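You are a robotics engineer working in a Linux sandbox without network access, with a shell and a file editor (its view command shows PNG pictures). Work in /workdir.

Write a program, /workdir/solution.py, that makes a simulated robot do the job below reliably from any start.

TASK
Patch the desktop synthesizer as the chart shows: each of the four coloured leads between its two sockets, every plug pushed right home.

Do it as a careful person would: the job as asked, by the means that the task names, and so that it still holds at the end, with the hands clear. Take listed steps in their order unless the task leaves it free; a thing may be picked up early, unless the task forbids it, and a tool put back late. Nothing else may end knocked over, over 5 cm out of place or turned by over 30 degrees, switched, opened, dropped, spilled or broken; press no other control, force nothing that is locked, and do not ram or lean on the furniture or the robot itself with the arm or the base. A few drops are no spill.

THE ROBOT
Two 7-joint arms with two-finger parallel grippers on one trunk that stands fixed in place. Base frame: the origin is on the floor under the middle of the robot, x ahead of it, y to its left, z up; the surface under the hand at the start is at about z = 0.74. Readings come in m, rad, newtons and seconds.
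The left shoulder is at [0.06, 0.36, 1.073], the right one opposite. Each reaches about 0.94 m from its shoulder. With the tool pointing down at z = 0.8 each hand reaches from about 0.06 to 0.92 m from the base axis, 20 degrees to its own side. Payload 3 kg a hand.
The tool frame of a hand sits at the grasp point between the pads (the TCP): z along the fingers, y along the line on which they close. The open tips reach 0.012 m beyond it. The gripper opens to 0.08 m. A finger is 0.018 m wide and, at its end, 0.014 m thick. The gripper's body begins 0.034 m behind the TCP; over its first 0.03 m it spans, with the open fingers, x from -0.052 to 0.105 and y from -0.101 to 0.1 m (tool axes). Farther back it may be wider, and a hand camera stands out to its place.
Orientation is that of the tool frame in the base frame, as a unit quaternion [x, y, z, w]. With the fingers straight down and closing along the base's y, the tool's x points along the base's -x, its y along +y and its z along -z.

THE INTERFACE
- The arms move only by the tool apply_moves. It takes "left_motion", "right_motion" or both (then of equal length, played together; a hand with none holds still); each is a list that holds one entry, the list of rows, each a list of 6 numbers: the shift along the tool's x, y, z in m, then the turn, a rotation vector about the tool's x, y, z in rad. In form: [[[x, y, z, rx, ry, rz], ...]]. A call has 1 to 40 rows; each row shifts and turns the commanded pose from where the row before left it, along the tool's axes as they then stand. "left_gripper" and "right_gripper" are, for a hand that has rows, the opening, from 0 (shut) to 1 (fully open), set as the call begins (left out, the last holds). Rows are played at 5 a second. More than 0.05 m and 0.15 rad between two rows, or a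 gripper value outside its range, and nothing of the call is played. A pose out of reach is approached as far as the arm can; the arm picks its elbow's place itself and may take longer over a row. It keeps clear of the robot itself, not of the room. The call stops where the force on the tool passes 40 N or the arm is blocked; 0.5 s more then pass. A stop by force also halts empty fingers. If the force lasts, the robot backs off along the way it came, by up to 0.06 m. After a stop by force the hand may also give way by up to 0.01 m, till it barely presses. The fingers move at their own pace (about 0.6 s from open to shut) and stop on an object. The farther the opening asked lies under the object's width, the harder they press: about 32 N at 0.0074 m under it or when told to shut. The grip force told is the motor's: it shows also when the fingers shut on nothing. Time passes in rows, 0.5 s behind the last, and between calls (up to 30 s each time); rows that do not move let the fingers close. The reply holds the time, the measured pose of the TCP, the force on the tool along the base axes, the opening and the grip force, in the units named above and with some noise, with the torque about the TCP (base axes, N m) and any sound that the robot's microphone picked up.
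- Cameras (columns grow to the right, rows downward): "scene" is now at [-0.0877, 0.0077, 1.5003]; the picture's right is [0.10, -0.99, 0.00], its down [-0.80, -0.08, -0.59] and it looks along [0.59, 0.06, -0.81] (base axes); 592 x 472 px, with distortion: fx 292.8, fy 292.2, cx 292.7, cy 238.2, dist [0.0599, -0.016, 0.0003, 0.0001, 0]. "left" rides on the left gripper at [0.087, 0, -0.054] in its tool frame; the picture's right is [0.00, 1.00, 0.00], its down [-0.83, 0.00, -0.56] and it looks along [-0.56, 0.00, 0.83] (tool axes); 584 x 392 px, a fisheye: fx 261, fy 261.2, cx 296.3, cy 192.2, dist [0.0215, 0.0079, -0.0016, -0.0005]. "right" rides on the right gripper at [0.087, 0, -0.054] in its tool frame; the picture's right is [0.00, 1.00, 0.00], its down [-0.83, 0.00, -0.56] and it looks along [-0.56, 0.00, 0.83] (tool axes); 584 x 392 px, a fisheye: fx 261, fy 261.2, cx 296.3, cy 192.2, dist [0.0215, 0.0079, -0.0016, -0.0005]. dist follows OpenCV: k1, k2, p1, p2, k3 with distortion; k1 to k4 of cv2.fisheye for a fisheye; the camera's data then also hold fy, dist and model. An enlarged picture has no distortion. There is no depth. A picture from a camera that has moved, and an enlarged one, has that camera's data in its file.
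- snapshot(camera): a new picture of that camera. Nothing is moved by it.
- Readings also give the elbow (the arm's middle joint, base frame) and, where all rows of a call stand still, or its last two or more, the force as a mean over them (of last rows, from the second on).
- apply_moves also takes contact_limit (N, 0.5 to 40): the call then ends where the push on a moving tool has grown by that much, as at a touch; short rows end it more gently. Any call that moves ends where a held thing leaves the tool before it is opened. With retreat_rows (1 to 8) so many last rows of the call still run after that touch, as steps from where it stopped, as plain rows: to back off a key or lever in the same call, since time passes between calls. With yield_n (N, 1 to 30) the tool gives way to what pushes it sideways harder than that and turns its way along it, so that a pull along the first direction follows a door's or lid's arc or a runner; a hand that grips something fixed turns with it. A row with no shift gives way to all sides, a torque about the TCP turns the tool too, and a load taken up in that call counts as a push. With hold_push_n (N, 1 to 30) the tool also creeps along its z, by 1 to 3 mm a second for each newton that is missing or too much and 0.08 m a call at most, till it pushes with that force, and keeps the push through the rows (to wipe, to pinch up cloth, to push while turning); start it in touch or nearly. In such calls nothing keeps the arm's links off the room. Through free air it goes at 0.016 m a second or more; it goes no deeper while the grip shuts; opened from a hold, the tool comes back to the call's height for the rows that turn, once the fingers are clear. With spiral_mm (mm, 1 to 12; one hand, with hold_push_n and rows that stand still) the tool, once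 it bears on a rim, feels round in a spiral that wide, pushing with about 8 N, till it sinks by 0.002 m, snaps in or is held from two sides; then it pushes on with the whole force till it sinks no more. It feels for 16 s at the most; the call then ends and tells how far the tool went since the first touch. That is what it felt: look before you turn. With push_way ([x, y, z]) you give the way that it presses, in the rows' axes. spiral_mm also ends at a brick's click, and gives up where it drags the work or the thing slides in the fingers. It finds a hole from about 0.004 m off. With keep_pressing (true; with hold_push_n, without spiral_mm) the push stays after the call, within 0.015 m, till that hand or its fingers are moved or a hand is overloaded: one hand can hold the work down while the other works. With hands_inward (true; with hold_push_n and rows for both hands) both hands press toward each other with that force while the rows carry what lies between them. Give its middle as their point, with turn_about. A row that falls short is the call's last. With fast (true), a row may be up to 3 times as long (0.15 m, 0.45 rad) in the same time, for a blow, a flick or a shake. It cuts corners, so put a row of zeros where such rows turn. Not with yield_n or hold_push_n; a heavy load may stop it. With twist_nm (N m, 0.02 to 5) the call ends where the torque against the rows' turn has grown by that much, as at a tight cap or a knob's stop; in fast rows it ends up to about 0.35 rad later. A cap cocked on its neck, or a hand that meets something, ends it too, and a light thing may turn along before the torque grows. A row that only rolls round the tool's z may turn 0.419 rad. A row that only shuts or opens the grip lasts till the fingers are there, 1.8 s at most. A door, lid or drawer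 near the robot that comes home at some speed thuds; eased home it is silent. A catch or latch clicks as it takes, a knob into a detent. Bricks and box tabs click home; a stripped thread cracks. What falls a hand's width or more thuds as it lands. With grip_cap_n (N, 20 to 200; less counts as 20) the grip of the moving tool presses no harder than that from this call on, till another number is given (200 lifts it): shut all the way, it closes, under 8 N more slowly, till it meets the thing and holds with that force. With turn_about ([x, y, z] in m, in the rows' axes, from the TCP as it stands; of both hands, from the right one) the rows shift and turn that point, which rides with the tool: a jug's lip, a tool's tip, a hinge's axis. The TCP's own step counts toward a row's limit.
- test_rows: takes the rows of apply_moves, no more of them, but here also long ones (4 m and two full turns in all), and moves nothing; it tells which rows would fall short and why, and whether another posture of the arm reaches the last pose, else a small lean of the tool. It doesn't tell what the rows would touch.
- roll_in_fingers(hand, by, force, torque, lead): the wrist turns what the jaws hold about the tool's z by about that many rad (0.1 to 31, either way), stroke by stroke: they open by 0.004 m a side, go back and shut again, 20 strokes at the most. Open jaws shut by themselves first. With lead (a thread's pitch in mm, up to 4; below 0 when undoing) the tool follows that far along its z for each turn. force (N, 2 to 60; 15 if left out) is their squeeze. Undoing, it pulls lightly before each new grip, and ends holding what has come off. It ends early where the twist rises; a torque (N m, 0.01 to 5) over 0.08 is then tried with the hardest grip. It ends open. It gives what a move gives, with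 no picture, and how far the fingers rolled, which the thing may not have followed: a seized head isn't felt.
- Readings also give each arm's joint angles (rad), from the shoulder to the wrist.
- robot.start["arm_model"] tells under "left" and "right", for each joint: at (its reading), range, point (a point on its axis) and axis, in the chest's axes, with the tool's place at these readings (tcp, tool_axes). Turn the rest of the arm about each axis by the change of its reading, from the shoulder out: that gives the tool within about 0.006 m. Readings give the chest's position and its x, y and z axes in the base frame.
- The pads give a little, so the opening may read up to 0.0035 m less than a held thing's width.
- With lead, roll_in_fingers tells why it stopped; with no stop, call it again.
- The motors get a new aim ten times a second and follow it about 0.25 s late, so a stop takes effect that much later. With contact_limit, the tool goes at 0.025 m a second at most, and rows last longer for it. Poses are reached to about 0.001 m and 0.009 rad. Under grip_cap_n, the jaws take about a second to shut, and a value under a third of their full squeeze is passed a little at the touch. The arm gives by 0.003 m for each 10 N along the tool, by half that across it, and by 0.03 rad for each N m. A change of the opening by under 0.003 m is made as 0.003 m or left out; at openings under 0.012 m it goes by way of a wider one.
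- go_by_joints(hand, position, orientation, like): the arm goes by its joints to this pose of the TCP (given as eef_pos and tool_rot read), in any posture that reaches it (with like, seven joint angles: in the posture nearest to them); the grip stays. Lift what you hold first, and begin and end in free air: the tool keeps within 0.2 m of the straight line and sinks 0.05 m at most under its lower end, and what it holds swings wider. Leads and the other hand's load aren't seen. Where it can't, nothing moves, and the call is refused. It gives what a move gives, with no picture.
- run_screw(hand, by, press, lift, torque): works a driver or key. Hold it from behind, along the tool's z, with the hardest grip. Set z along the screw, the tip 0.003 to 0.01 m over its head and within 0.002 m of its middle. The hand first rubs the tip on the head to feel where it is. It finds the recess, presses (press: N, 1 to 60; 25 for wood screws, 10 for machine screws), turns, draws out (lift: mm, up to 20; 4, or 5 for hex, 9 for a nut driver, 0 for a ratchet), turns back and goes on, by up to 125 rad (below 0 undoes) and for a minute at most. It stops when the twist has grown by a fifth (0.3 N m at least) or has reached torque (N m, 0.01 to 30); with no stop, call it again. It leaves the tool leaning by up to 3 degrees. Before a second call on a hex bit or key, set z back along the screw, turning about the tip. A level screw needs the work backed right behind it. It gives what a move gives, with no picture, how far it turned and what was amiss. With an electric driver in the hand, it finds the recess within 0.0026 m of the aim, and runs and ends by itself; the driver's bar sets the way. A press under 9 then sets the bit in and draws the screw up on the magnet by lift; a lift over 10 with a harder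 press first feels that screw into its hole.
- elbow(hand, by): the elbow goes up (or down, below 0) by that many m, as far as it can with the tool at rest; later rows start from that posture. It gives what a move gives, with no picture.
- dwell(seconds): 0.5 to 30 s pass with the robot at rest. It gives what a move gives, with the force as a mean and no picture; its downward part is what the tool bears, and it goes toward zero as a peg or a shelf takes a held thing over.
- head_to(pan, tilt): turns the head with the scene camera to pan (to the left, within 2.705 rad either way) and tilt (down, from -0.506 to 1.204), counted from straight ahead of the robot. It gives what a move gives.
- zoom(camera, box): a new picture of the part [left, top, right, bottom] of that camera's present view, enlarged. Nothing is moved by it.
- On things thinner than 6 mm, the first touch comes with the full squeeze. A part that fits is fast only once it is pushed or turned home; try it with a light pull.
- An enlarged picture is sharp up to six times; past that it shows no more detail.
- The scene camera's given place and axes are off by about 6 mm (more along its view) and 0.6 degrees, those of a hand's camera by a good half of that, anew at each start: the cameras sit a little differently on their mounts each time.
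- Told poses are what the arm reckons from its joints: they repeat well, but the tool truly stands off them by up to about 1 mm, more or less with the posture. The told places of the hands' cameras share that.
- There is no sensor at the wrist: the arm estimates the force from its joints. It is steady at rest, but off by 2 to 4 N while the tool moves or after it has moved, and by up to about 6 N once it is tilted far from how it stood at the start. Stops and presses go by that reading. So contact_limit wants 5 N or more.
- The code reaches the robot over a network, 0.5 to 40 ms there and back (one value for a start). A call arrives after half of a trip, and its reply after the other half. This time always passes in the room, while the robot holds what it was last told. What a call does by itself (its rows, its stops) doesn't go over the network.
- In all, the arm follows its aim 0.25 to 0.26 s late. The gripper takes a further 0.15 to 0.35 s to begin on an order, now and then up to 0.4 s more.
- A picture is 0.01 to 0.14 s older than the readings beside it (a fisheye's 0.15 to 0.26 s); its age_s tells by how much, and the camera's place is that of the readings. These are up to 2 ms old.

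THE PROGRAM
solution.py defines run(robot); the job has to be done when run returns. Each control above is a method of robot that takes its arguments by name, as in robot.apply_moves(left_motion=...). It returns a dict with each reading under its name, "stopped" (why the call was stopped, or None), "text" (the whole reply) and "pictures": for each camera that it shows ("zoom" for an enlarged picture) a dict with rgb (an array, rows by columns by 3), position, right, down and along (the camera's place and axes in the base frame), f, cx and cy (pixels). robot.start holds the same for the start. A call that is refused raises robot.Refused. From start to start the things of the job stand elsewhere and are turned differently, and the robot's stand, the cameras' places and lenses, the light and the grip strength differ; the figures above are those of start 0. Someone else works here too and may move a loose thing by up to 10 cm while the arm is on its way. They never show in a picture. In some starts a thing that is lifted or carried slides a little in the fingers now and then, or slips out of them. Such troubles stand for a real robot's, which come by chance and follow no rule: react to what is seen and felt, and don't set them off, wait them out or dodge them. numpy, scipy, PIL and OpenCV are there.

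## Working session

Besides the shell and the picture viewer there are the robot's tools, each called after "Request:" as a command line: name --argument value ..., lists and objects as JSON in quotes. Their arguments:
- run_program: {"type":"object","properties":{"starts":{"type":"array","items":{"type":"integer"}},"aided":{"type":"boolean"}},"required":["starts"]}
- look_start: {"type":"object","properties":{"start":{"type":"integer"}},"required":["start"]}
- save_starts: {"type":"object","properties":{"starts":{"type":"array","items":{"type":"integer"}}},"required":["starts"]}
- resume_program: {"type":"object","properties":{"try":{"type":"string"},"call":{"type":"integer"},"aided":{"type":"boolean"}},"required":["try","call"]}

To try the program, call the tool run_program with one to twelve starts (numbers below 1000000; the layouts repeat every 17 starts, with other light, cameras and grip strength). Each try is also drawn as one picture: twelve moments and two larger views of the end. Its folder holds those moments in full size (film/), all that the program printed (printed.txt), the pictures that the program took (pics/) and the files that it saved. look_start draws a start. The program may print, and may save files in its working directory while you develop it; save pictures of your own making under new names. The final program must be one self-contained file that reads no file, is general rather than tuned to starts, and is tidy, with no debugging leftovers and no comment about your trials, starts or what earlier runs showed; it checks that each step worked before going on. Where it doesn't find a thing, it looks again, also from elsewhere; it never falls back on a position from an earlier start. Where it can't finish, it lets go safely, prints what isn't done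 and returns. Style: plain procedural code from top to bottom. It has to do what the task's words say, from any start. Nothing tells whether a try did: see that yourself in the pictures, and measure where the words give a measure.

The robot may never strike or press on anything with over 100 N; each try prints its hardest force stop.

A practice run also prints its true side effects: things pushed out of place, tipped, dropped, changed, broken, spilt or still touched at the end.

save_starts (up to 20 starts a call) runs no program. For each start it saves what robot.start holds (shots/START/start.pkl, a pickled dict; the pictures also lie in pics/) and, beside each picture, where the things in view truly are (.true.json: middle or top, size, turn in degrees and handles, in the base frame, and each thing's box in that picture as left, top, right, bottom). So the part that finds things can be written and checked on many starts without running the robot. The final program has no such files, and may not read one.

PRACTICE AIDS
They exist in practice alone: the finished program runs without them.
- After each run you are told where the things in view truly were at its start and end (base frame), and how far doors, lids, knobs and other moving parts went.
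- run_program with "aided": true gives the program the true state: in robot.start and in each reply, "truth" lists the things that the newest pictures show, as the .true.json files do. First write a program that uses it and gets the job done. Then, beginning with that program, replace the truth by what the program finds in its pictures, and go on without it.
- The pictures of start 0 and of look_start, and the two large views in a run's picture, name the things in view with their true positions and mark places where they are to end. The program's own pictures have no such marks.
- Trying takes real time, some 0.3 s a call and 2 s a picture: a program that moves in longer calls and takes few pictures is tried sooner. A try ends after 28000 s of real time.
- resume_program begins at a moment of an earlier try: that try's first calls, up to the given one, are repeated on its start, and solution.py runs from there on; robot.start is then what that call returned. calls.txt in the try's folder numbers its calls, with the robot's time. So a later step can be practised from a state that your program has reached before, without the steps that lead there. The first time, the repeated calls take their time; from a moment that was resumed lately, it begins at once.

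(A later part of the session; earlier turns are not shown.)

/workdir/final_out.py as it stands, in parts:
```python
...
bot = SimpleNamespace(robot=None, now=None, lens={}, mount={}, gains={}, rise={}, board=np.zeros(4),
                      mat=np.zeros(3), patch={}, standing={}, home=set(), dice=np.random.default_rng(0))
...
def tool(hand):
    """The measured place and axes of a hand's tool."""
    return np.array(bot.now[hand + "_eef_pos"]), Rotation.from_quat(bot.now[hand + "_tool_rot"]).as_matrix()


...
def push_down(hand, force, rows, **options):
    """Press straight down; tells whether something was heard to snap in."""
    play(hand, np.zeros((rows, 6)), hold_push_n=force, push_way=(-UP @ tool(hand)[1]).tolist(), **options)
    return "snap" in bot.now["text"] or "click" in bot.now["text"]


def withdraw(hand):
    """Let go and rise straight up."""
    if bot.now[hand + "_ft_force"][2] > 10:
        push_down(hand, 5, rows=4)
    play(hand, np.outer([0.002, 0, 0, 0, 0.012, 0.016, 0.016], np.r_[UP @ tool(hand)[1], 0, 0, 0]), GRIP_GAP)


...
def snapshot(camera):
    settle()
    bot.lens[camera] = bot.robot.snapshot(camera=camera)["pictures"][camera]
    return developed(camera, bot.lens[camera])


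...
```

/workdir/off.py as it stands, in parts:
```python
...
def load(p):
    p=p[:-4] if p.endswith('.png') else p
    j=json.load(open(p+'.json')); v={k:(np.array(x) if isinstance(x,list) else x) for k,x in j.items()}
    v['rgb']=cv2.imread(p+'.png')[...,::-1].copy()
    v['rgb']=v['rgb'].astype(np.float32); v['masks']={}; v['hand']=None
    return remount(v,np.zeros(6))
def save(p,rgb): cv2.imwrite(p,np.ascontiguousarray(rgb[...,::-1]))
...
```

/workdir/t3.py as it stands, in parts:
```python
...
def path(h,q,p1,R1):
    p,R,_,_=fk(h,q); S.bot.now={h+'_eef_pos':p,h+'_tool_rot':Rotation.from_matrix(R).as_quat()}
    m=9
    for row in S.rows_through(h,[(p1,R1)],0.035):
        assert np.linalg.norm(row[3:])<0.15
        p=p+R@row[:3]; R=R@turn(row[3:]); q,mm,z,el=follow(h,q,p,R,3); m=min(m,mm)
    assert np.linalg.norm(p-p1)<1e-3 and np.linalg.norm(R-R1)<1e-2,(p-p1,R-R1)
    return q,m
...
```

View /workdir/m120b.png

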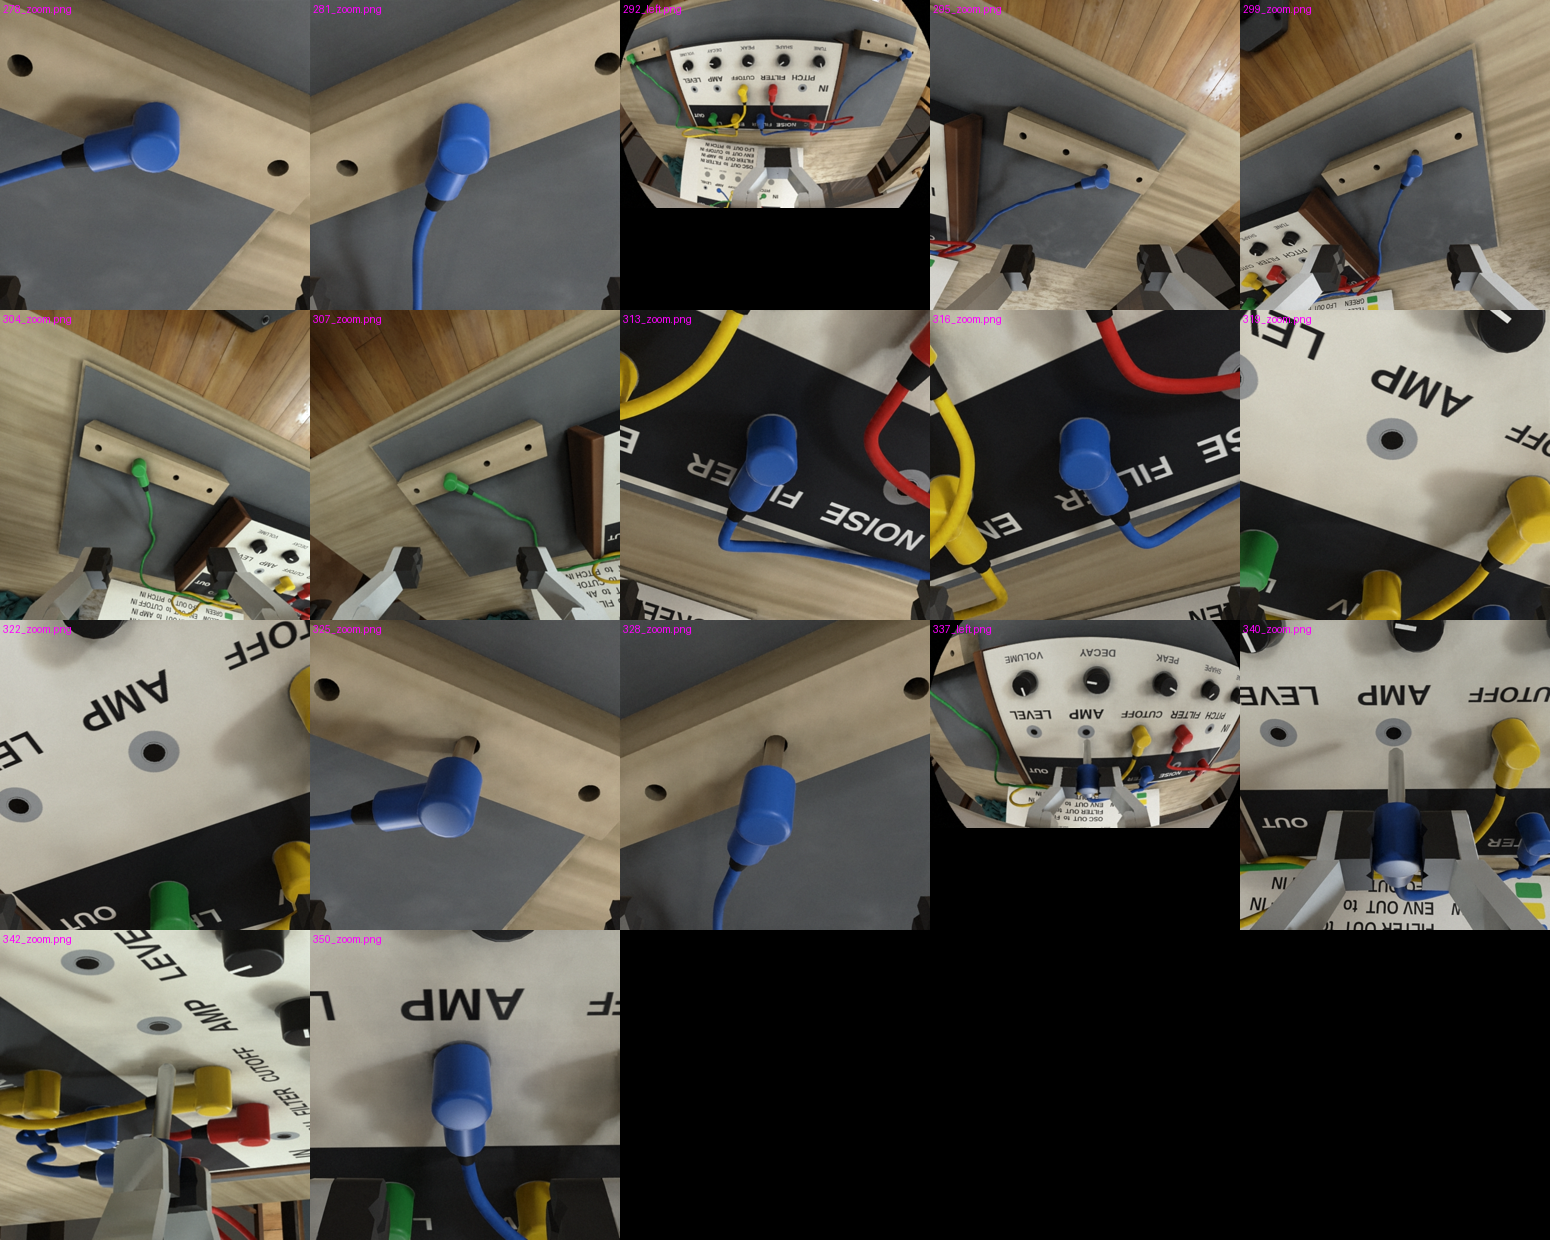

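```bash
cd /workdir && cat > x_push.py <<'E'


def run(robot):
    bot.robot, bot.now = robot, robot.start
    def say(tag):
        print(tag, bot.now["left_eef_pos"], bot.now["left_ft_force"], bot.now["left_finger_gap"], bot.now["stopped"],
              [l for l in bot.now["text"].split("\n") if "heard" in l or "felt" in l])
    def truth():
        out = robot.snapshot(camera="right")
        print([(t["name"], t.get("middle")) for t in out["truth"] if "plug" in t["name"]])
    say("start"); print(tool("left")[1].round(3)); truth()
    print(push_down("left", 30, rows=14, yield_n=3)); say("push 1"); print(bot.now["text"]); truth()
    print(push_down("left", 30, rows=14, yield_n=3)); say("push 2"); truth()
    print(push_down("left", 30, rows=14)); say("push 3"); truth()
    withdraw("left"); say("away"); truth()
E
cat final_out.py x_push.py > solution.py; ls shots | head -3; f=$(ls shots/*/pics/*right*.true.json shots/*/*.true.json 2>/dev/null | head -1); head -c 600 $f
```

```text
0
1
10
{"time_s": 0.0, "things": [{"name": "red angled lead", "centre": [0.734, 0.341, 0.766], "corners": [[0.641, 0.317, 0.795], [0.811, 0.316, 0.753], [0.804, 0.369, 0.753], [0.641, 0.365, 0.795]], "top_z": 0.796, "box": [528, 111, 588, 191]}, {"name": "red angled plug", "centre": [0.623, 0.365, 0.779], "size": [0.016, 0.039, 0.048], "yaw": -90.0, "tilt": 0, "foot_top_z": [0.755, 0.803], "box": [578, 103, 595, 130]}, {"name": "red angled plug", "centre": [0.624, 0.317, 0.779], "size": [0.016, 0.039, 0.048], "yaw": -90.0, "tilt": 0, "foot_top_z": [0.755, 0.803], "box": [566, 98, 584, 127]}, {"name":
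```

Request:
resume_program --try "045_start120" --call 302 --aided true

```text
start 120: the program ran to its end; ended at 507 s after 10 calls; force stops 0; side effects: none; picture: runs/046_start120/film.png
truly, at the start (base frame, m): red angled lead middle [0.734, 0.372, 0.766]; red angled plug middle [0.624, 0.397, 0.779], turned -90.0 degrees; red angled plug middle [0.623, 0.349, 0.779], turned -90.0 degrees; blue angled lead middle [0.735, 0.468, 0.766]; blue angled plug middle [0.624, 0.493, 0.779], turned -90.0 degrees; blue angled plug middle [0.624, 0.445, 0.779], turned -90.0 degrees; yellow angled lead middle [0.731, -0.126, 0.766]; yellow angled plug middle [0.62, -0.101, 0.779], turned -90.0 degrees; yellow angled plug middle [0.619, -0.149, 0.779], turned -90.0 degrees; green angled lead middle [0.73, -0.222, 0.766]; green angled plug middle [0.619, -0.197, 0.779], turned -90.0 degrees; green angled plug middle [0.619, -0.245, 0.779], turned -90.0 degrees; desktop synthesizer middle [0.72, 0.123, 0.782], turned -90.0 degrees; patching board middle [0.71, 0.123, 0.762], turned -90.0 degrees
truly, at the end (base frame, m): red angled lead middle [0.784, 0.261, 0.823]; red angled plug middle [0.79, 0.247, 0.797], turned -87.0 degrees; red angled plug middle [0.72, 0.163, 0.797], turned -96.0 degrees; blue angled lead middle [0.826, 0.147, 0.795]; blue angled plug middle [0.79, 0.136, 0.797], turned -91.0 degrees; blue angled plug middle [0.719, 0.055, 0.798], turned -88.0 degrees; yellow angled lead middle [0.806, 0.022, 0.819]; yellow angled plug middle [0.719, 0.109, 0.797], turned -91.0 degrees; yellow angled plug middle [0.789, 0.08, 0.797], turned -96.0 degrees; green angled lead middle [0.769, -0.095, 0.788]; green angled plug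 middle [0.617, -0.19, 0.779], turned -54.0 degrees; green angled plug middle [0.789, 0.027, 0.797], turned -91.0 degrees; desktop synthesizer middle [0.72, 0.123, 0.782], turned -90.0 degrees; patching board middle [0.71, 0.123, 0.762], turned -90.0 degrees; patch chart middle [1.042, 0.041, 0.872], turned -95.0 degrees
start [0.7054, 0.0548, 0.8386] [-0.3, 1.8, 3.4] 0.0148 None []
[[-0.997  0.008  0.082]
 [ 0.008  1.    -0.004]
 [-0.082 -0.004 -0.997]]
[('red angled plug', None), ('red angled plug', None), ('blue angled plug', None), ('blue angled plug', None), ('yellow angled plug', None), ('yellow angled plug', None), ('green angled plug', None), ('green angled plug', None)]
True
push 1 [0.7053, 0.0547, 0.8154] [0.7, 0.7, 28.4] 0.0148 None ['heard: snap']
time: 497.5
left_eef_pos: [0.7053, 0.0547, 0.8154]
left_tool_rot: [0.003, 0.999, 0.001, 0.051]
left_ft_force: [0.7, 0.7, 28.4]
left_mean force: [-2.7, 2.33, 20.84]
left_ft_torque: [-0.15, -0.02, -0.2]
left_finger_gap: 0.0148
left_grasp_force: 30.2
left_joint angles: [0.407, 0.799, 0.047, 1.581, -0.124, 0.675, 0.525]
left_elbow: [0.319, 0.2441, 1.2341]
right_eef_pos: [0.6349, -0.098, 0.9273]
right_tool_rot: [-0.513, 0.81, 0.151, 0.241]
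right_ft_force: [-0.6, 0.6, -1.2]
right_mean force: [-0.58, 0.43, -1.44]
right_ft_torque: [0.08, -0.22, 0.04]
right_finger_gap: 0.0599
right_grasp_force: 0.1
right_joint angles: [0.037, 0.358, 0.4, 2.138, 0.82, 0.333, -1.484]
right_elbow: [0.2402, -0.3211, 1.3427]
left joints allow a turn about the tool's z of: [4.538, -2.094]
chest position: [-0.0006, 0.0, 1.0729]
chest axes: [[1.0, 0.0, 0.0006], [0.0, 1.0, 0.0001], [-0.0006, -0.0001, 1.0]]
head pan, tilt: [0.112, 0.55]
heard: snap
[('red angled plug', None), ('red angled plug', None), ('blue angled plug', None), ('blue angled plug', None), ('yellow angled plug', None), ('yellow angled plug', None), ('green angled plug', None), ('green angled plug', None)]
False
push 2 [0.7053, 0.0547, 0.8154] [-0.2, 1.1, 30.4] 0.0148 None []
[('red angled plug', None), ('red angled plug', None), ('blue angled plug', None), ('blue angled plug', None), ('yellow angled plug', None), ('yellow angled plug', None), ('green angled plug', None), ('green angled plug', None)]
False
push 3 [0.7053, 0.0547, 0.8154] [0.7, 0.8, 28.4] 0.0148 None []
[('red angled plug', None), ('red angled plug', None), ('blue angled plug', None), ('blue angled plug', None), ('yellow angled plug', None), ('yellow angled plug', None), ('green angled plug', None), ('green angled plug', None)]
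away [0.7018, 0.056, 0.8565] [1.0, 0.3, -0.6] 0.0336 None []
[('red angled plug', None), ('red angled plug', None), ('blue angled plug', None), ('blue angled plug', None), ('yellow angled plug', None), ('yellow angled plug', None), ('green angled plug', None), ('green angled plug', None)]
```

```bash
cd /workdir && cp final_out.py solution.py && cmp solution.py runs/045_start120/solution.py && echo same
```

```text
same
```

Request:
run_program --starts '[129,130,131,132,133,134,135,136,137,138,139,140]' --aided false

```text
start 129: the program ran to its end; ended at 544 s after 347 calls; force stops 2, the hardest at 40 N; side effects: none; picture: runs/047_start129/film.png
truly, at the start (base frame, m): red angled lead middle [0.742, 0.289, 0.766]; red angled plug middle [0.631, 0.313, 0.779], turned -90.0 degrees; red angled plug middle [0.631, 0.265, 0.779], turned -90.0 degrees; blue angled lead middle [0.742, 0.385, 0.766]; blue angled plug middle [0.631, 0.409, 0.779], turned -90.0 degrees; blue angled plug middle [0.631, 0.361, 0.779], turned -90.0 degrees; yellow angled lead middle [0.742, -0.209, 0.766]; yellow angled plug middle [0.631, -0.185, 0.779], turned -90.0 degrees; yellow angled plug middle [0.631, -0.233, 0.779], turned -90.0 degrees; green angled lead middle [0.742, -0.305, 0.766]; green angled plug middle [0.631, -0.281, 0.779], turned -90.0 degrees; green angled plug middle [0.631, -0.329, 0.779], turned -90.0 degrees; desktop synthesizer middle [0.73, 0.04, 0.782], turned -90.0 degrees; patching board middle [0.72, 0.04, 0.762], turned -90.0 degrees
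truly, at the end (base frame, m): red angled lead middle [0.794, 0.178, 0.825]; red angled plug middle [0.799, 0.165, 0.797], turned -83.0 degrees; red angled plug middle [0.729, 0.08, 0.797], turned -95.0 degrees; blue angled lead middle [0.831, 0.069, 0.795]; blue angled plug middle [0.799, 0.056, 0.797], turned -82.0 degrees; blue angled plug middle [0.729, -0.029, 0.797], turned -91.0 degrees; yellow angled lead middle [0.823, -0.056, 0.819]; yellow angled plug middle [0.729, 0.026, 0.797], turned -92.0 degrees; yellow angled plug middle [0.8, -0.001, 0.797], turned -92.0 degrees; green angled lead middle [0.81, -0.005, 0.817]; green angled plug middle [0.729, 0.14, 0.797], turned -72.0 degrees; green angled plug middle [0.8, -0.055, 0.797], turned -88.0 degrees; order slip middle [0.82, 0.83, 0.88], its own corners [[0.715, 0.904, 0.88], [0.715, 0.756, 0.88], [0.925, 0.756, 0.88], [0.925, 0.904, 0.88]], 99% lying open
All four leads are patched and pushed home.

start 130: the program ran to its end; ended at 564 s after 359 calls; force stops 0; side effects: none; picture: runs/047_start130/film.png
truly, at the start (base frame, m): red angled lead middle [0.739, 0.146, 0.766]; red angled plug middle [0.628, 0.17, 0.779], turned -90.0 degrees; red angled plug middle [0.628, 0.122, 0.779], turned -90.0 degrees; blue angled lead middle [0.739, 0.243, 0.766]; blue angled plug middle [0.628, 0.266, 0.779], turned -90.0 degrees; blue angled plug middle [0.628, 0.218, 0.779], turned -90.0 degrees; yellow angled lead middle [0.74, -0.352, 0.766]; yellow angled plug middle [0.629, -0.328, 0.779], turned -90.0 degrees; yellow angled plug middle [0.629, -0.376, 0.779], turned -90.0 degrees; green angled lead middle [0.74, -0.448, 0.766]; green angled plug middle [0.629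, -0.424, 0.779], turned -90.0 degrees; green angled plug middle [0.629, -0.472, 0.779], turned -90.0 degrees; desktop synthesizer middle [0.727, -0.103, 0.782], turned -90.0 degrees; patching board middle [0.717, -0.103, 0.762], turned -90.0 degrees
truly, at the end (base frame, m): red angled lead middle [0.789, 0.018, 0.83]; red angled plug middle [0.796, 0.022, 0.797], turned -86.0 degrees; red angled plug middle [0.726, -0.061, 0.797], turned -85.0 degrees; blue angled lead middle [0.79, -0.057, 0.817]; blue angled plug middle [0.797, -0.09, 0.797], turned -95.0 degrees; blue angled plug middle [0.727, -0.171, 0.797], turned -88.0 degrees; yellow angled lead middle [0.822, -0.196, 0.818]; yellow angled plug middle [0.727, -0.117, 0.797], turned -91.0 degrees; yellow angled plug middle [0.797, -0.145, 0.797], turned -97.0 degrees; green angled lead middle [0.812, -0.153, 0.815]; green angled plug middle [0.726, -0.006, 0.797], turned -85.0 degrees; green angled plug middle [0.797, -0.198, 0.797], turned -86.0 degrees; order slip middle [0.82, 0.73, 0.88], its own corners [[0.715, 0.804, 0.88], [0.715, 0.656, 0.88], [0.925, 0.656, 0.88], [0.925, 0.804, 0.88]], 99% lying open
All four leads are patched and pushed home.

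start 131: the program ran to its end; ended at 544 s after 343 calls; force stops 0; side effects: none; picture: runs/047_start131/film.png
truly, at the start (base frame, m): red angled lead middle [0.746, 0.237, 0.766]; red angled plug middle [0.636, 0.263, 0.779], turned -91.0 degrees; red angled plug middle [0.635, 0.215, 0.779], turned -91.0 degrees; blue angled lead middle [0.748, 0.334, 0.766]; blue angled plug middle [0.637, 0.359, 0.779], turned -91.0 degrees; blue angled plug middle [0.636, 0.311, 0.779], turned -91.0 degrees; yellow angled lead middle [0.74, -0.261, 0.766]; yellow angled plug middle [0.629, -0.235, 0.779], turned -91.0 degrees; yellow angled plug middle [0.628, -0.283, 0.779], turned -91.0 degrees; green angled lead middle [0.738, -0.356, 0.766]; green angled plug middle [0.628, -0.331, 0.779], turned -91.0 degrees; green angled plug middle [0.627, -0.379, 0.779], turned -91.0 degrees; desktop synthesizer middle [0.73, -0.011, 0.782], turned -91.0 degrees; patching board middle [0.72, -0.011, 0.762], turned -91.0 degrees
truly, at the end (base frame, m): red angled lead middle [0.8, 0.105, 0.829]; red angled plug middle [0.802, 0.112, 0.797], turned -89.0 degrees; red angled plug middle [0.73, 0.03, 0.797], turned -91.0 degrees; blue angled lead middle [0.801, 0.032, 0.822]; blue angled plug middle [0.8, 0.003, 0.797], turned -88.0 degrees; blue angled plug middle [0.729, -0.08, 0.797], turned -92.0 degrees; yellow angled lead middle [0.823, -0.106, 0.819]; yellow angled plug middle [0.73, -0.025, 0.797], turned -92.0 degrees; yellow angled plug middle [0.799, -0.053, 0.797], turned -90.0 degrees; green angled lead middle [0.815, -0.064, 0.815]; green angled plug middle [0.731, 0.085, 0.797], turned -89.0 degrees; green angled plug middle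 [0.799, -0.107, 0.797], turned -88.0 degrees; order slip middle [0.82, 0.78, 0.88], its own corners [[0.715, 0.854, 0.88], [0.715, 0.706, 0.88], [0.925, 0.706, 0.88], [0.925, 0.854, 0.88]], 99% lying open
All four leads are patched and pushed home.

start 132: the program ran to its end; ended at 534 s after 340 calls; force stops 0; side effects: none; picture: runs/047_start132/film.png
truly, at the start (base frame, m): red angled lead middle [0.743, 0.338, 0.766]; red angled plug middle [0.632, 0.363, 0.779], turned -90.0 degrees; red angled plug middle [0.632, 0.315, 0.779], turned -90.0 degrees; blue angled lead middle [0.743, 0.435, 0.766]; blue angled plug middle [0.632, 0.459, 0.779], turned -90.0 degrees; blue angled plug middle [0.632, 0.411, 0.779], turned -90.0 degrees; yellow angled lead middle [0.742, -0.16, 0.766]; yellow angled plug middle [0.631, -0.135, 0.779], turned -90.0 degrees; yellow angled plug middle [0.631, -0.183, 0.779], turned -90.0 degrees; green angled lead middle [0.742, -0.256, 0.766]; green angled plug middle [0.631, -0.231, 0.779], turned -90.0 degrees; green angled plug middle [0.631, -0.279, 0.779], turned -90.0 degrees; desktop synthesizer middle [0.73, 0.09, 0.782], turned -90.0 degrees; patching board middle [0.72, 0.09, 0.762], turned -90.0 degrees
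truly, at the end (base frame, m): red angled lead middle [0.795, 0.21, 0.819]; red angled plug middle [0.8, 0.215, 0.797], turned -85.0 degrees; red angled plug middle [0.73, 0.132, 0.797], turned -85.0 degrees; blue angled lead middle [0.797, 0.136, 0.822]; blue angled plug middle [0.799, 0.106, 0.797], turned -80.0 degrees; blue angled plug middle [0.729, 0.02, 0.797], turned -92.0 degrees; yellow angled lead middle [0.824, -0.002, 0.821]; yellow angled plug middle [0.73, 0.075, 0.797], turned -93.0 degrees; yellow angled plug middle [0.8, 0.05, 0.797], turned -86.0 degrees; green angled lead middle [0.807, 0.055, 0.82]; green angled plug middle [0.728, 0.191, 0.797], turned -60.0 degrees; green angled plug middle [0.8, -0.006, 0.797], turned -88.0 degrees
All four leads are patched and pushed home.

start 133: the program ran to its end; ended at 833 s after 488 calls; force stops 0; side effects: none; picture: runs/047_start133/film.png
truly, at the start (base frame, m): red angled lead middle [0.737, 0.178, 0.766]; red angled plug middle [0.626, 0.201, 0.779], turned -90.0 degrees; red angled plug middle [0.626, 0.154, 0.779], turned -90.0 degrees; blue angled lead middle [0.736, 0.274, 0.766]; blue angled plug middle [0.625, 0.297, 0.779], turned -90.0 degrees; blue angled plug middle [0.625, 0.25, 0.779], turned -90.0 degrees; yellow angled lead middle [0.732, -0.326, 0.76]; yellow angled plug middle [0.638, -0.267, 0.759], turned 87.0 degrees; yellow angled plug middle [0.629, -0.344, 0.779], turned -90.0 degrees; green angled lead middle [0.74, -0.416, 0.766]; green angled plug middle [0.629, -0.392, 0.779], turned -90.0 degrees; green angled plug middle [0.629, -0.44, 0.779], turned -90.0 degrees; desktop synthesizer middle [0.726, -0.071, 0.782], turned -90.0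 degrees; patching board middle [0.716, -0.071, 0.762], turned -90.0 degrees
truly, at the end (base frame, m): red angled lead middle [0.794, 0.046, 0.831]; red angled plug middle [0.794, 0.054, 0.797], turned -84.0 degrees; red angled plug middle [0.725, -0.03, 0.797], turned -91.0 degrees; blue angled lead middle [0.795, -0.027, 0.821]; blue angled plug middle [0.795, -0.057, 0.797], turned -91.0 degrees; blue angled plug middle [0.725, -0.141, 0.797], turned -94.0 degrees; yellow angled lead middle [0.851, -0.05, 0.788]; yellow angled plug middle [0.725, -0.086, 0.797], turned -97.0 degrees; yellow angled plug middle [0.795, -0.11, 0.797], turned -82.0 degrees; green angled lead middle [0.815, -0.124, 0.814]; green angled plug middle [0.725, 0.025, 0.797], turned -91.0 degrees; green angled plug middle [0.796, -0.167, 0.797], turned -91.0 degrees; order slip middle [0.82, 0.73, 0.88], its own corners [[0.715, 0.804, 0.88], [0.715, 0.656, 0.88], [0.925, 0.656, 0.88], [0.925, 0.804, 0.88]], 99% lying open
Another try at OSC OUT: the plug slipped out of the left hand
All four leads are patched and pushed home.

start 134: the program ran to its end; ended at 743 s after 452 calls; force stops 0; side effects: none; picture: runs/047_start134/film.png
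truly, at the start (base frame, m): red angled lead middle [0.743, 0.288, 0.766]; red angled plug middle [0.632, 0.313, 0.779], turned -90.0 degrees; red angled plug middle [0.632, 0.265, 0.779], turned -90.0 degrees; blue angled lead middle [0.743, 0.385, 0.766]; blue angled plug middle [0.632, 0.409, 0.779], turned -90.0 degrees; blue angled plug middle [0.632, 0.361, 0.779], turned -90.0 degrees; yellow angled lead middle [0.742, -0.21, 0.766]; yellow angled plug middle [0.631, -0.185, 0.779], turned -90.0 degrees; yellow angled plug middle [0.631, -0.233, 0.779], turned -90.0 degrees; green angled lead middle [0.742, -0.306, 0.766]; green angled plug middle [0.631, -0.281, 0.779], turned -90.0 degrees; green angled plug middle [0.631, -0.329, 0.779], turned -90.0 degrees; desktop synthesizer middle [0.73, 0.04, 0.782], turned -90.0 degrees; patching board middle [0.72, 0.04, 0.762], turned -90.0 degrees
truly, at the end (base frame, m): red angled lead middle [0.792, 0.155, 0.83]; red angled plug middle [0.799, 0.165, 0.797], turned -83.0 degrees; red angled plug middle [0.729, 0.08, 0.797], turned -95.0 degrees; blue angled lead middle [0.795, 0.082, 0.821]; blue angled plug middle [0.799, 0.055, 0.797], turned -85.0 degrees; blue angled plug middle [0.729, -0.03, 0.797], turned -95.0 degrees; yellow angled lead middle [0.824, -0.054, 0.82]; yellow angled plug middle [0.729, 0.025, 0.797], turned -92.0 degrees; yellow angled plug middle [0.799, -0.001, 0.797], turned -90.0 degrees; green angled lead middle [0.813, -0.005, 0.816]; green angled plug middle [0.729, 0.139, 0.797], turned -75.0 degrees; green angled plug middle [0.799, -0.056, 0.797], turned -87.0 degrees; order slip middle [0.82, 0.83, 0.88], its own corners [[0.715, 0.904, 0.88], [0.715, 0.756, 0.88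], [0.925, 0.756, 0.88], [0.925, 0.904, 0.88]], 99% lying open
Another try at FILTER OUT: the plug slipped out of the left hand
Another try at FILTER OUT: the plug slipped out of the left hand
All four leads are patched and pushed home.

start 135: the program ran to its end; ended at 576 s after 358 calls; force stops 0; side effects: none; picture: runs/047_start135/film.png
truly, at the start (base frame, m): red angled lead middle [0.738, 0.271, 0.766]; red angled plug middle [0.627, 0.294, 0.779], turned -89.0 degrees; red angled plug middle [0.627, 0.246, 0.779], turned -89.0 degrees; blue angled lead middle [0.737, 0.367, 0.766]; blue angled plug middle [0.626, 0.39, 0.779], turned -89.0 degrees; blue angled plug middle [0.626, 0.342, 0.779], turned -89.0 degrees; yellow angled lead middle [0.743, -0.227, 0.766]; yellow angled plug middle [0.631, -0.204, 0.779], turned -89.0 degrees; yellow angled plug middle [0.632, -0.252, 0.779], turned -89.0 degrees; green angled lead middle [0.744, -0.323, 0.766]; green angled plug middle [0.632, -0.3, 0.779], turned -89.0 degrees; green angled plug middle [0.633, -0.348, 0.779], turned -89.0 degrees; desktop synthesizer middle [0.728, 0.022, 0.782], turned -89.0 degrees
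truly, at the end (base frame, m): red angled lead middle [0.795, 0.139, 0.828]; red angled plug middle [0.796, 0.147, 0.797], turned -89.0 degrees; red angled plug middle [0.727, 0.062, 0.797], turned -91.0 degrees; blue angled lead middle [0.796, 0.067, 0.822]; blue angled plug middle [0.797, 0.038, 0.797], turned -84.0 degrees; blue angled plug middle [0.728, -0.048, 0.797], turned -93.0 degrees; yellow angled lead middle [0.821, -0.073, 0.819]; yellow angled plug middle [0.727, 0.007, 0.797], turned -92.0 degrees; yellow angled plug middle [0.798, -0.019, 0.797], turned -93.0 degrees; green angled lead middle [0.809, -0.022, 0.817]; green angled plug middle [0.726, 0.122, 0.797], turned -68.0 degrees; green angled plug middle [0.798, -0.074, 0.797], turned -91.0 degrees; order slip middle [0.82, 0.78, 0.88], its own corners [[0.715, 0.854, 0.88], [0.715, 0.706, 0.88], [0.925, 0.706, 0.88], [0.925, 0.854, 0.88]], 99% lying open
All four leads are patched and pushed home.

start 136: the program ran to its end; ended at 881 s after 521 calls; force stops 0; side effects: none; picture: runs/047_start136/film.png
truly, at the start (base frame, m): red angled lead middle [0.734, 0.341, 0.766]; red angled plug middle [0.623, 0.365, 0.779], turned -90.0 degrees; red angled plug middle [0.623, 0.317, 0.779], turned -90.0 degrees; blue angled lead middle [0.734, 0.438, 0.766]; blue angled plug middle [0.623, 0.461, 0.779], turned -90.0 degrees; blue angled plug middle [0.623, 0.413, 0.779], turned -90.0 degrees; yellow angled lead middle [0.737, -0.157, 0.766]; yellow angled plug middle [0.626, -0.133, 0.779], turned -90.0 degrees; yellow angled plug middle [0.626, -0.181, 0.779], turned -90.0 degrees; green angled lead middle [0.738, -0.253, 0.766]; green angled plug middle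 [0.627, -0.229, 0.779], turned -90.0 degrees; green angled plug middle [0.627, -0.277, 0.779], turned -90.0 degrees; desktop synthesizer middle [0.723, 0.093, 0.782], turned -90.0 degrees; patching board middle [0.713, 0.093, 0.762], turned -90.0 degrees
truly, at the end (base frame, m): red angled lead middle [0.78, 0.238, 0.813]; red angled plug middle [0.792, 0.219, 0.797], turned -81.0 degrees; red angled plug middle [0.723, 0.134, 0.797], turned -88.0 degrees; blue angled lead middle [0.831, 0.119, 0.794]; blue angled plug middle [0.793, 0.107, 0.797], turned -87.0 degrees; blue angled plug middle [0.723, 0.025, 0.797], turned -84.0 degrees; yellow angled lead middle [0.847, 0.025, 0.816]; yellow angled plug middle [0.723, 0.08, 0.797], turned -84.0 degrees; yellow angled plug middle [0.793, 0.051, 0.797], turned -96.0 degrees; green angled lead middle [0.815, 0.054, 0.815]; green angled plug middle [0.721, 0.193, 0.797], turned -68.0 degrees; green angled plug middle [0.793, -0.002, 0.797], turned -87.0 degrees
Another try at ENV OUT: the plug slipped out of the right hand
Another try at FILTER OUT: the plug slipped out of the left hand
All four leads are patched and pushed home.

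start 137: the program ran to its end; ended at 560 s after 351 calls; force stops 0; side effects: none; picture: runs/047_start137/film.png
truly, at the start (base frame, m): red angled lead middle [0.734, 0.372, 0.766]; red angled plug middle [0.624, 0.397, 0.779], turned -90.0 degrees; red angled plug middle [0.623, 0.349, 0.779], turned -90.0 degrees; blue angled lead middle [0.735, 0.468, 0.766]; blue angled plug middle [0.624, 0.493, 0.779], turned -90.0 degrees; blue angled plug middle [0.624, 0.445, 0.779], turned -90.0 degrees; yellow angled lead middle [0.731, -0.126, 0.766]; yellow angled plug middle [0.62, -0.101, 0.779], turned -90.0 degrees; yellow angled plug middle [0.619, -0.149, 0.779], turned -90.0 degrees; green angled lead middle [0.73, -0.222, 0.766]; green angled plug middle [0.619, -0.197, 0.779], turned -90.0 degrees; green angled plug middle [0.619, -0.245, 0.779], turned -90.0 degrees; desktop synthesizer middle [0.72, 0.123, 0.782], turned -90.0 degrees; patching board middle [0.71, 0.123, 0.762], turned -90.0 degrees
truly, at the end (base frame, m): red angled lead middle [0.788, 0.24, 0.828]; red angled plug middle [0.791, 0.247, 0.797], turned -91.0 degrees; red angled plug middle [0.72, 0.164, 0.797], turned -92.0 degrees; blue angled lead middle [0.79, 0.17, 0.823]; blue angled plug middle [0.79, 0.137, 0.797], turned -86.0 degrees; blue angled plug middle [0.719, 0.055, 0.797], turned -84.0 degrees; yellow angled lead middle [0.813, 0.028, 0.818]; yellow angled plug middle [0.719, 0.109, 0.797], turned -91.0 degrees; yellow angled plug middle [0.789, 0.081, 0.797], turned -92.0 degrees; green angled lead middle [0.804, 0.07, 0.815]; green angled plug middle [0.72, 0.219, 0.797], turned -90.0 degrees; green angled plug middle [0.789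, 0.027, 0.797], turned -88.0 degrees; desktop synthesizer middle [0.72, 0.123, 0.782], turned -90.0 degrees
All four leads are patched and pushed home.

start 138: the program ran to its end; ended at 579 s after 359 calls; force stops 0; side effects: none; picture: runs/047_start138/film.png
truly, at the start (base frame, m): red angled lead middle [0.736, 0.144, 0.766]; red angled plug middle [0.625, 0.169, 0.779], turned -91.0 degrees; red angled plug middle [0.625, 0.121, 0.779], turned -91.0 degrees; blue angled lead middle [0.737, 0.24, 0.766]; blue angled plug middle [0.626, 0.265, 0.779], turned -91.0 degrees; blue angled plug middle [0.626, 0.217, 0.779], turned -90.0 degrees; yellow angled lead middle [0.731, -0.354, 0.766]; yellow angled plug middle [0.621, -0.329, 0.779], turned -91.0 degrees; yellow angled plug middle [0.62, -0.377, 0.779], turned -91.0 degrees; green angled lead middle [0.73, -0.45, 0.766]; green angled plug middle [0.62, -0.425, 0.779], turned -91.0 degrees; green angled plug middle [0.619, -0.473, 0.779], turned -91.0 degrees; desktop synthesizer middle [0.721, -0.105, 0.782], turned -91.0 degrees; patching board middle [0.711, -0.105, 0.762], turned -91.0 degrees
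truly, at the end (base frame, m): red angled lead middle [0.785, 0.013, 0.83]; red angled plug middle [0.792, 0.019, 0.797], turned -86.0 degrees; red angled plug middle [0.721, -0.064, 0.797], turned -91.0 degrees; blue angled lead middle [0.787, -0.061, 0.819]; blue angled plug middle [0.791, -0.092, 0.797], turned -94.0 degrees; blue angled plug middle [0.72, -0.174, 0.797], turned -89.0 degrees; yellow angled lead middle [0.813, -0.202, 0.819]; yellow angled plug middle [0.721, -0.119, 0.797], turned -93.0 degrees; yellow angled plug middle [0.79, -0.147, 0.797], turned -95.0 degrees; green angled lead middle [0.805, -0.158, 0.814]; green angled plug middle [0.722, -0.009, 0.797], turned -89.0 degrees; green angled plug middle [0.79, -0.202, 0.797], turned -91.0 degrees; order slip middle [0.82, 0.63, 0.88], its own corners [[0.715, 0.704, 0.88], [0.715, 0.556, 0.88], [0.925, 0.556, 0.88], [0.925, 0.704, 0.88]], 99% lying open
All four leads are patched and pushed home.

start 139: the program ran to its end; ended at 643 s after 405 calls; force stops 0; side effects: none; picture: runs/047_start139/film.png
truly, at the start (base frame, m): red angled lead middle [0.743, 0.313, 0.766]; red angled plug middle [0.632, 0.338, 0.779], turned -90.0 degrees; red angled plug middle [0.632, 0.29, 0.779], turned -90.0 degrees; blue angled lead middle [0.744, 0.41, 0.766]; blue angled plug middle [0.633, 0.434, 0.779], turned -90.0 degrees; blue angled plug middle [0.632, 0.386, 0.779], turned -90.0 degrees; yellow angled lead middle [0.741, -0.185, 0.766]; yellow angled plug middle [0.63, -0.16, 0.779], turned -90.0 degrees; yellow angled plug middle [0.63, -0.208, 0.779], turned -90.0 degrees; green angled lead middle [0.741, -0.281, 0.766]; green angled plug middle [0.63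, -0.256, 0.779], turned -90.0 degrees; green angled plug middle [0.63, -0.304, 0.779], turned -90.0 degrees; desktop synthesizer middle [0.73, 0.065, 0.782], turned -90.0 degrees; patching board middle [0.72, 0.065, 0.762], turned -90.0 degrees
truly, at the end (base frame, m): red angled lead middle [0.797, 0.184, 0.833]; red angled plug middle [0.8, 0.189, 0.797], turned -85.0 degrees; red angled plug middle [0.729, 0.107, 0.797], turned -85.0 degrees; blue angled lead middle [0.796, 0.111, 0.822]; blue angled plug middle [0.799, 0.08, 0.797], turned -81.0 degrees; blue angled plug middle [0.729, -0.005, 0.797], turned -91.0 degrees; yellow angled lead middle [0.822, -0.028, 0.819]; yellow angled plug middle [0.729, 0.05, 0.797], turned -92.0 degrees; yellow angled plug middle [0.799, 0.024, 0.797], turned -85.0 degrees; green angled lead middle [0.814, 0.008, 0.815]; green angled plug middle [0.73, 0.16, 0.797], turned -93.0 degrees; green angled plug middle [0.799, -0.032, 0.797], turned -90.0 degrees; order slip middle [0.82, 0.83, 0.88], its own corners [[0.715, 0.904, 0.88], [0.715, 0.756, 0.88], [0.925, 0.756, 0.88], [0.925, 0.904, 0.88]], 99% lying open
Another try at LFO OUT: the plug slipped out of the right hand
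All four leads are patched and pushed home.

start 140: the program ran to its end; ended at 538 s after 342 calls; force stops 0; side effects: none; picture: runs/047_start140/film.png
truly, at the start (base frame, m): red angled lead middle [0.747, 0.307, 0.766]; red angled plug middle [0.637, 0.334, 0.779], turned -91.0 degrees; red angled plug middle [0.636, 0.286, 0.779], turned -91.0 degrees; blue angled lead middle [0.75, 0.403, 0.766]; blue angled plug middle [0.639, 0.43, 0.779], turned -91.0 degrees; blue angled plug middle [0.638, 0.382, 0.779], turned -91.0 degrees; yellow angled lead middle [0.735, -0.191, 0.766]; yellow angled plug middle [0.625, -0.164, 0.779], turned -91.0 degrees; yellow angled plug middle [0.623, -0.212, 0.779], turned -91.0 degrees; green angled lead middle [0.733, -0.287, 0.766]; green angled plug middle [0.622, -0.26, 0.779], turned -91.0 degrees; green angled plug middle [0.621, -0.308, 0.779], turned -91.0 degrees; desktop synthesizer middle [0.729, 0.058, 0.782], turned -91.0 degrees; patching board middle [0.719, 0.059, 0.762], turned -91.0 degrees
truly, at the end (base frame, m): red angled lead middle [0.802, 0.176, 0.831]; red angled plug middle [0.801, 0.181, 0.797], turned -89.0 degrees; red angled plug middle [0.729, 0.099, 0.797], turned -91.0 degrees; blue angled lead middle [0.8, 0.103, 0.824]; blue angled plug middle [0.798, 0.071, 0.797], turned -89.0 degrees; blue angled plug middle [0.726, -0.01, 0.797], turned -87.0 degrees; yellow angled lead middle [0.82, -0.037, 0.82]; yellow angled plug middle [0.728, 0.044, 0.797], turned -93.0 degrees; yellow angled plug middle [0.797, 0.015, 0.797], turned -92.0 degrees; green angled lead middle [0.809, 0.011, 0.817]; green angled plug middle [0.73, 0.158, 0.797], turned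 -74.0 degrees; green angled plug middle [0.796, -0.039, 0.797], turned -92.0 degrees; order slip middle [0.82, 0.83, 0.88], its own corners [[0.715, 0.904, 0.88], [0.715, 0.756, 0.88], [0.925, 0.756, 0.88], [0.925, 0.904, 0.88]], 99% lying open
All four leads are patched and pushed home.
```

```bash
cd /workdir && cmp solution.py final_out.py && cmp solution.py runs/047_start140/solution.py && echo "solution.py is the tested file" && grep -c . solution.py && for d in runs/045_* runs/047_*; do echo "$(basename $d): $(tr '\n' '|' < $d/printed.txt)"; done
python3 - <<'E'
from PIL import Image, ImageDraw
import glob,os
W=195
rows=['045_start127','047_start133','047_start134','047_start136','047_start139','047_start129']
m=Image.new('RGB',(W*8,W*len(rows)))
for r,d in enumerate(rows):
    calls=[l.split() for l in open(f'/workdir/runs/{d}/calls.txt')]
    zs=[int(c[0]) for c in calls if c[-1] in('zoom','snapshot')]
    fs=[f for f in sorted(glob.glob(f'/workdir/runs/{d}/pics/*.png')) if not os.path.basename(f).startswith('000')]
    assert len(zs)==len(fs),(len(zs),len(fs))
    # groups of four zooms two calls apart are the final look-over
    groups=[i for i in range(len(zs)-3) if zs[i+3]-zs[i]==6]
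    pick=[fs[groups[g]+k] for g in (-4,-2) for k in range(4)]
    for i,f in enumerate(pick):
        im=Image.open(f).convert('RGB').resize((W,W))
        ImageDraw.Draw(im).text((3,3),d[4:]+' '+os.path.basename(f)[:3],fill=(255,0,255))
        m.paste(im,(i*W,r*W))
m.save('/workdir/m_end.png')
W=390;H=262
tiles=[]
for d in ['047_start133','047_start134','047_start136','047_start139']:
    calls=[l.split() for l in open(f'/workdir/runs/{d}/calls.txt')]
    cs=[c for c in calls if c[-1] in('zoom','snapshot')]
    fs=[f for f in sorted(glob.glob(f'/workdir/runs/{d}/pics/*.png')) if not os.path.basename(f).startswith('000')]
    import json
    out=[]
    for i,(c,f) in enumerate(zip(cs,fs)):
        if c[-1]=='snapshot' and 'scene' not in f and i>14 and i+4<len(cs) and all(x[-1]=='zoom' for x in cs[i+1:i+5]):
            if json.load(open(f[:-3]+'json'))['position'][2]>1.0: out.append(f)
    print(d,[os.path.basename(f) for f in out])
    tiles+= [(d,f) for f in out]
m=Image.new('RGB',(W*4,H*((len(tiles)+3)//4)))
for i,(d,f) in enumerate(tiles):
    im=Image.open(f).convert('RGB').resize((W,H))
    ImageDraw.Draw(im).text((3,3),d[4:]+' '+os.path.basename(f),fill=(255,0,255))
    m.paste(im,((i%4)*W,(i//4)*H))
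m.save('/workdir/m_slips.png')
E
```

```text
solution.py is the tested file
1129
045_start117: All four leads are patched and pushed home.|
045_start118: All four leads are patched and pushed home.|
045_start119: All four leads are patched and pushed home.|
045_start120: Another try at AMP IN: the plug slipped out of the left hand|All four leads are patched and pushed home.|
045_start121: All four leads are patched and pushed home.|
045_start122: All four leads are patched and pushed home.|
045_start123: All four leads are patched and pushed home.|
045_start124: All four leads are patched and pushed home.|
045_start125: All four leads are patched and pushed home.|
045_start126: All four leads are patched and pushed home.|
045_start127: Another try at ENV OUT: the right hand cannot reach ENV OUT as it holds the plug|All four leads are patched and pushed home.|
045_start128: All four leads are patched and pushed home.|
047_start129: All four leads are patched and pushed home.|
047_start130: All four leads are patched and pushed home.|
047_start131: All four leads are patched and pushed home.|
047_start132: All four leads are patched and pushed home.|
047_start133: Another try at OSC OUT: the plug slipped out of the left hand|All four leads are patched and pushed home.|
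047_start134: Another try at FILTER OUT: the plug slipped out of the left hand|Another try at FILTER OUT: the plug slipped out of the left hand|All four leads are patched and pushed home.|
047_start135: All four leads are patched and pushed home.|
047_start136: Another try at ENV OUT: the plug slipped out of the right hand|Another try at FILTER OUT: the plug slipped out of the left hand|All four leads are patched and pushed home.|
047_start137: All four leads are patched and pushed home.|
047_start138: All four leads are patched and pushed home.|
047_start139: Another try at LFO OUT: the plug slipped out of the right hand|All four leads are patched and pushed home.|
047_start140: All four leads are patched and pushed home.|
047_start133 ['093_right.png', '201_right.png']
047_start134 ['161_left.png', '215_left.png']
047_start136 ['128_left.png', '191_right.png', '321_left.png']
047_start139 ['198_left.png']
```

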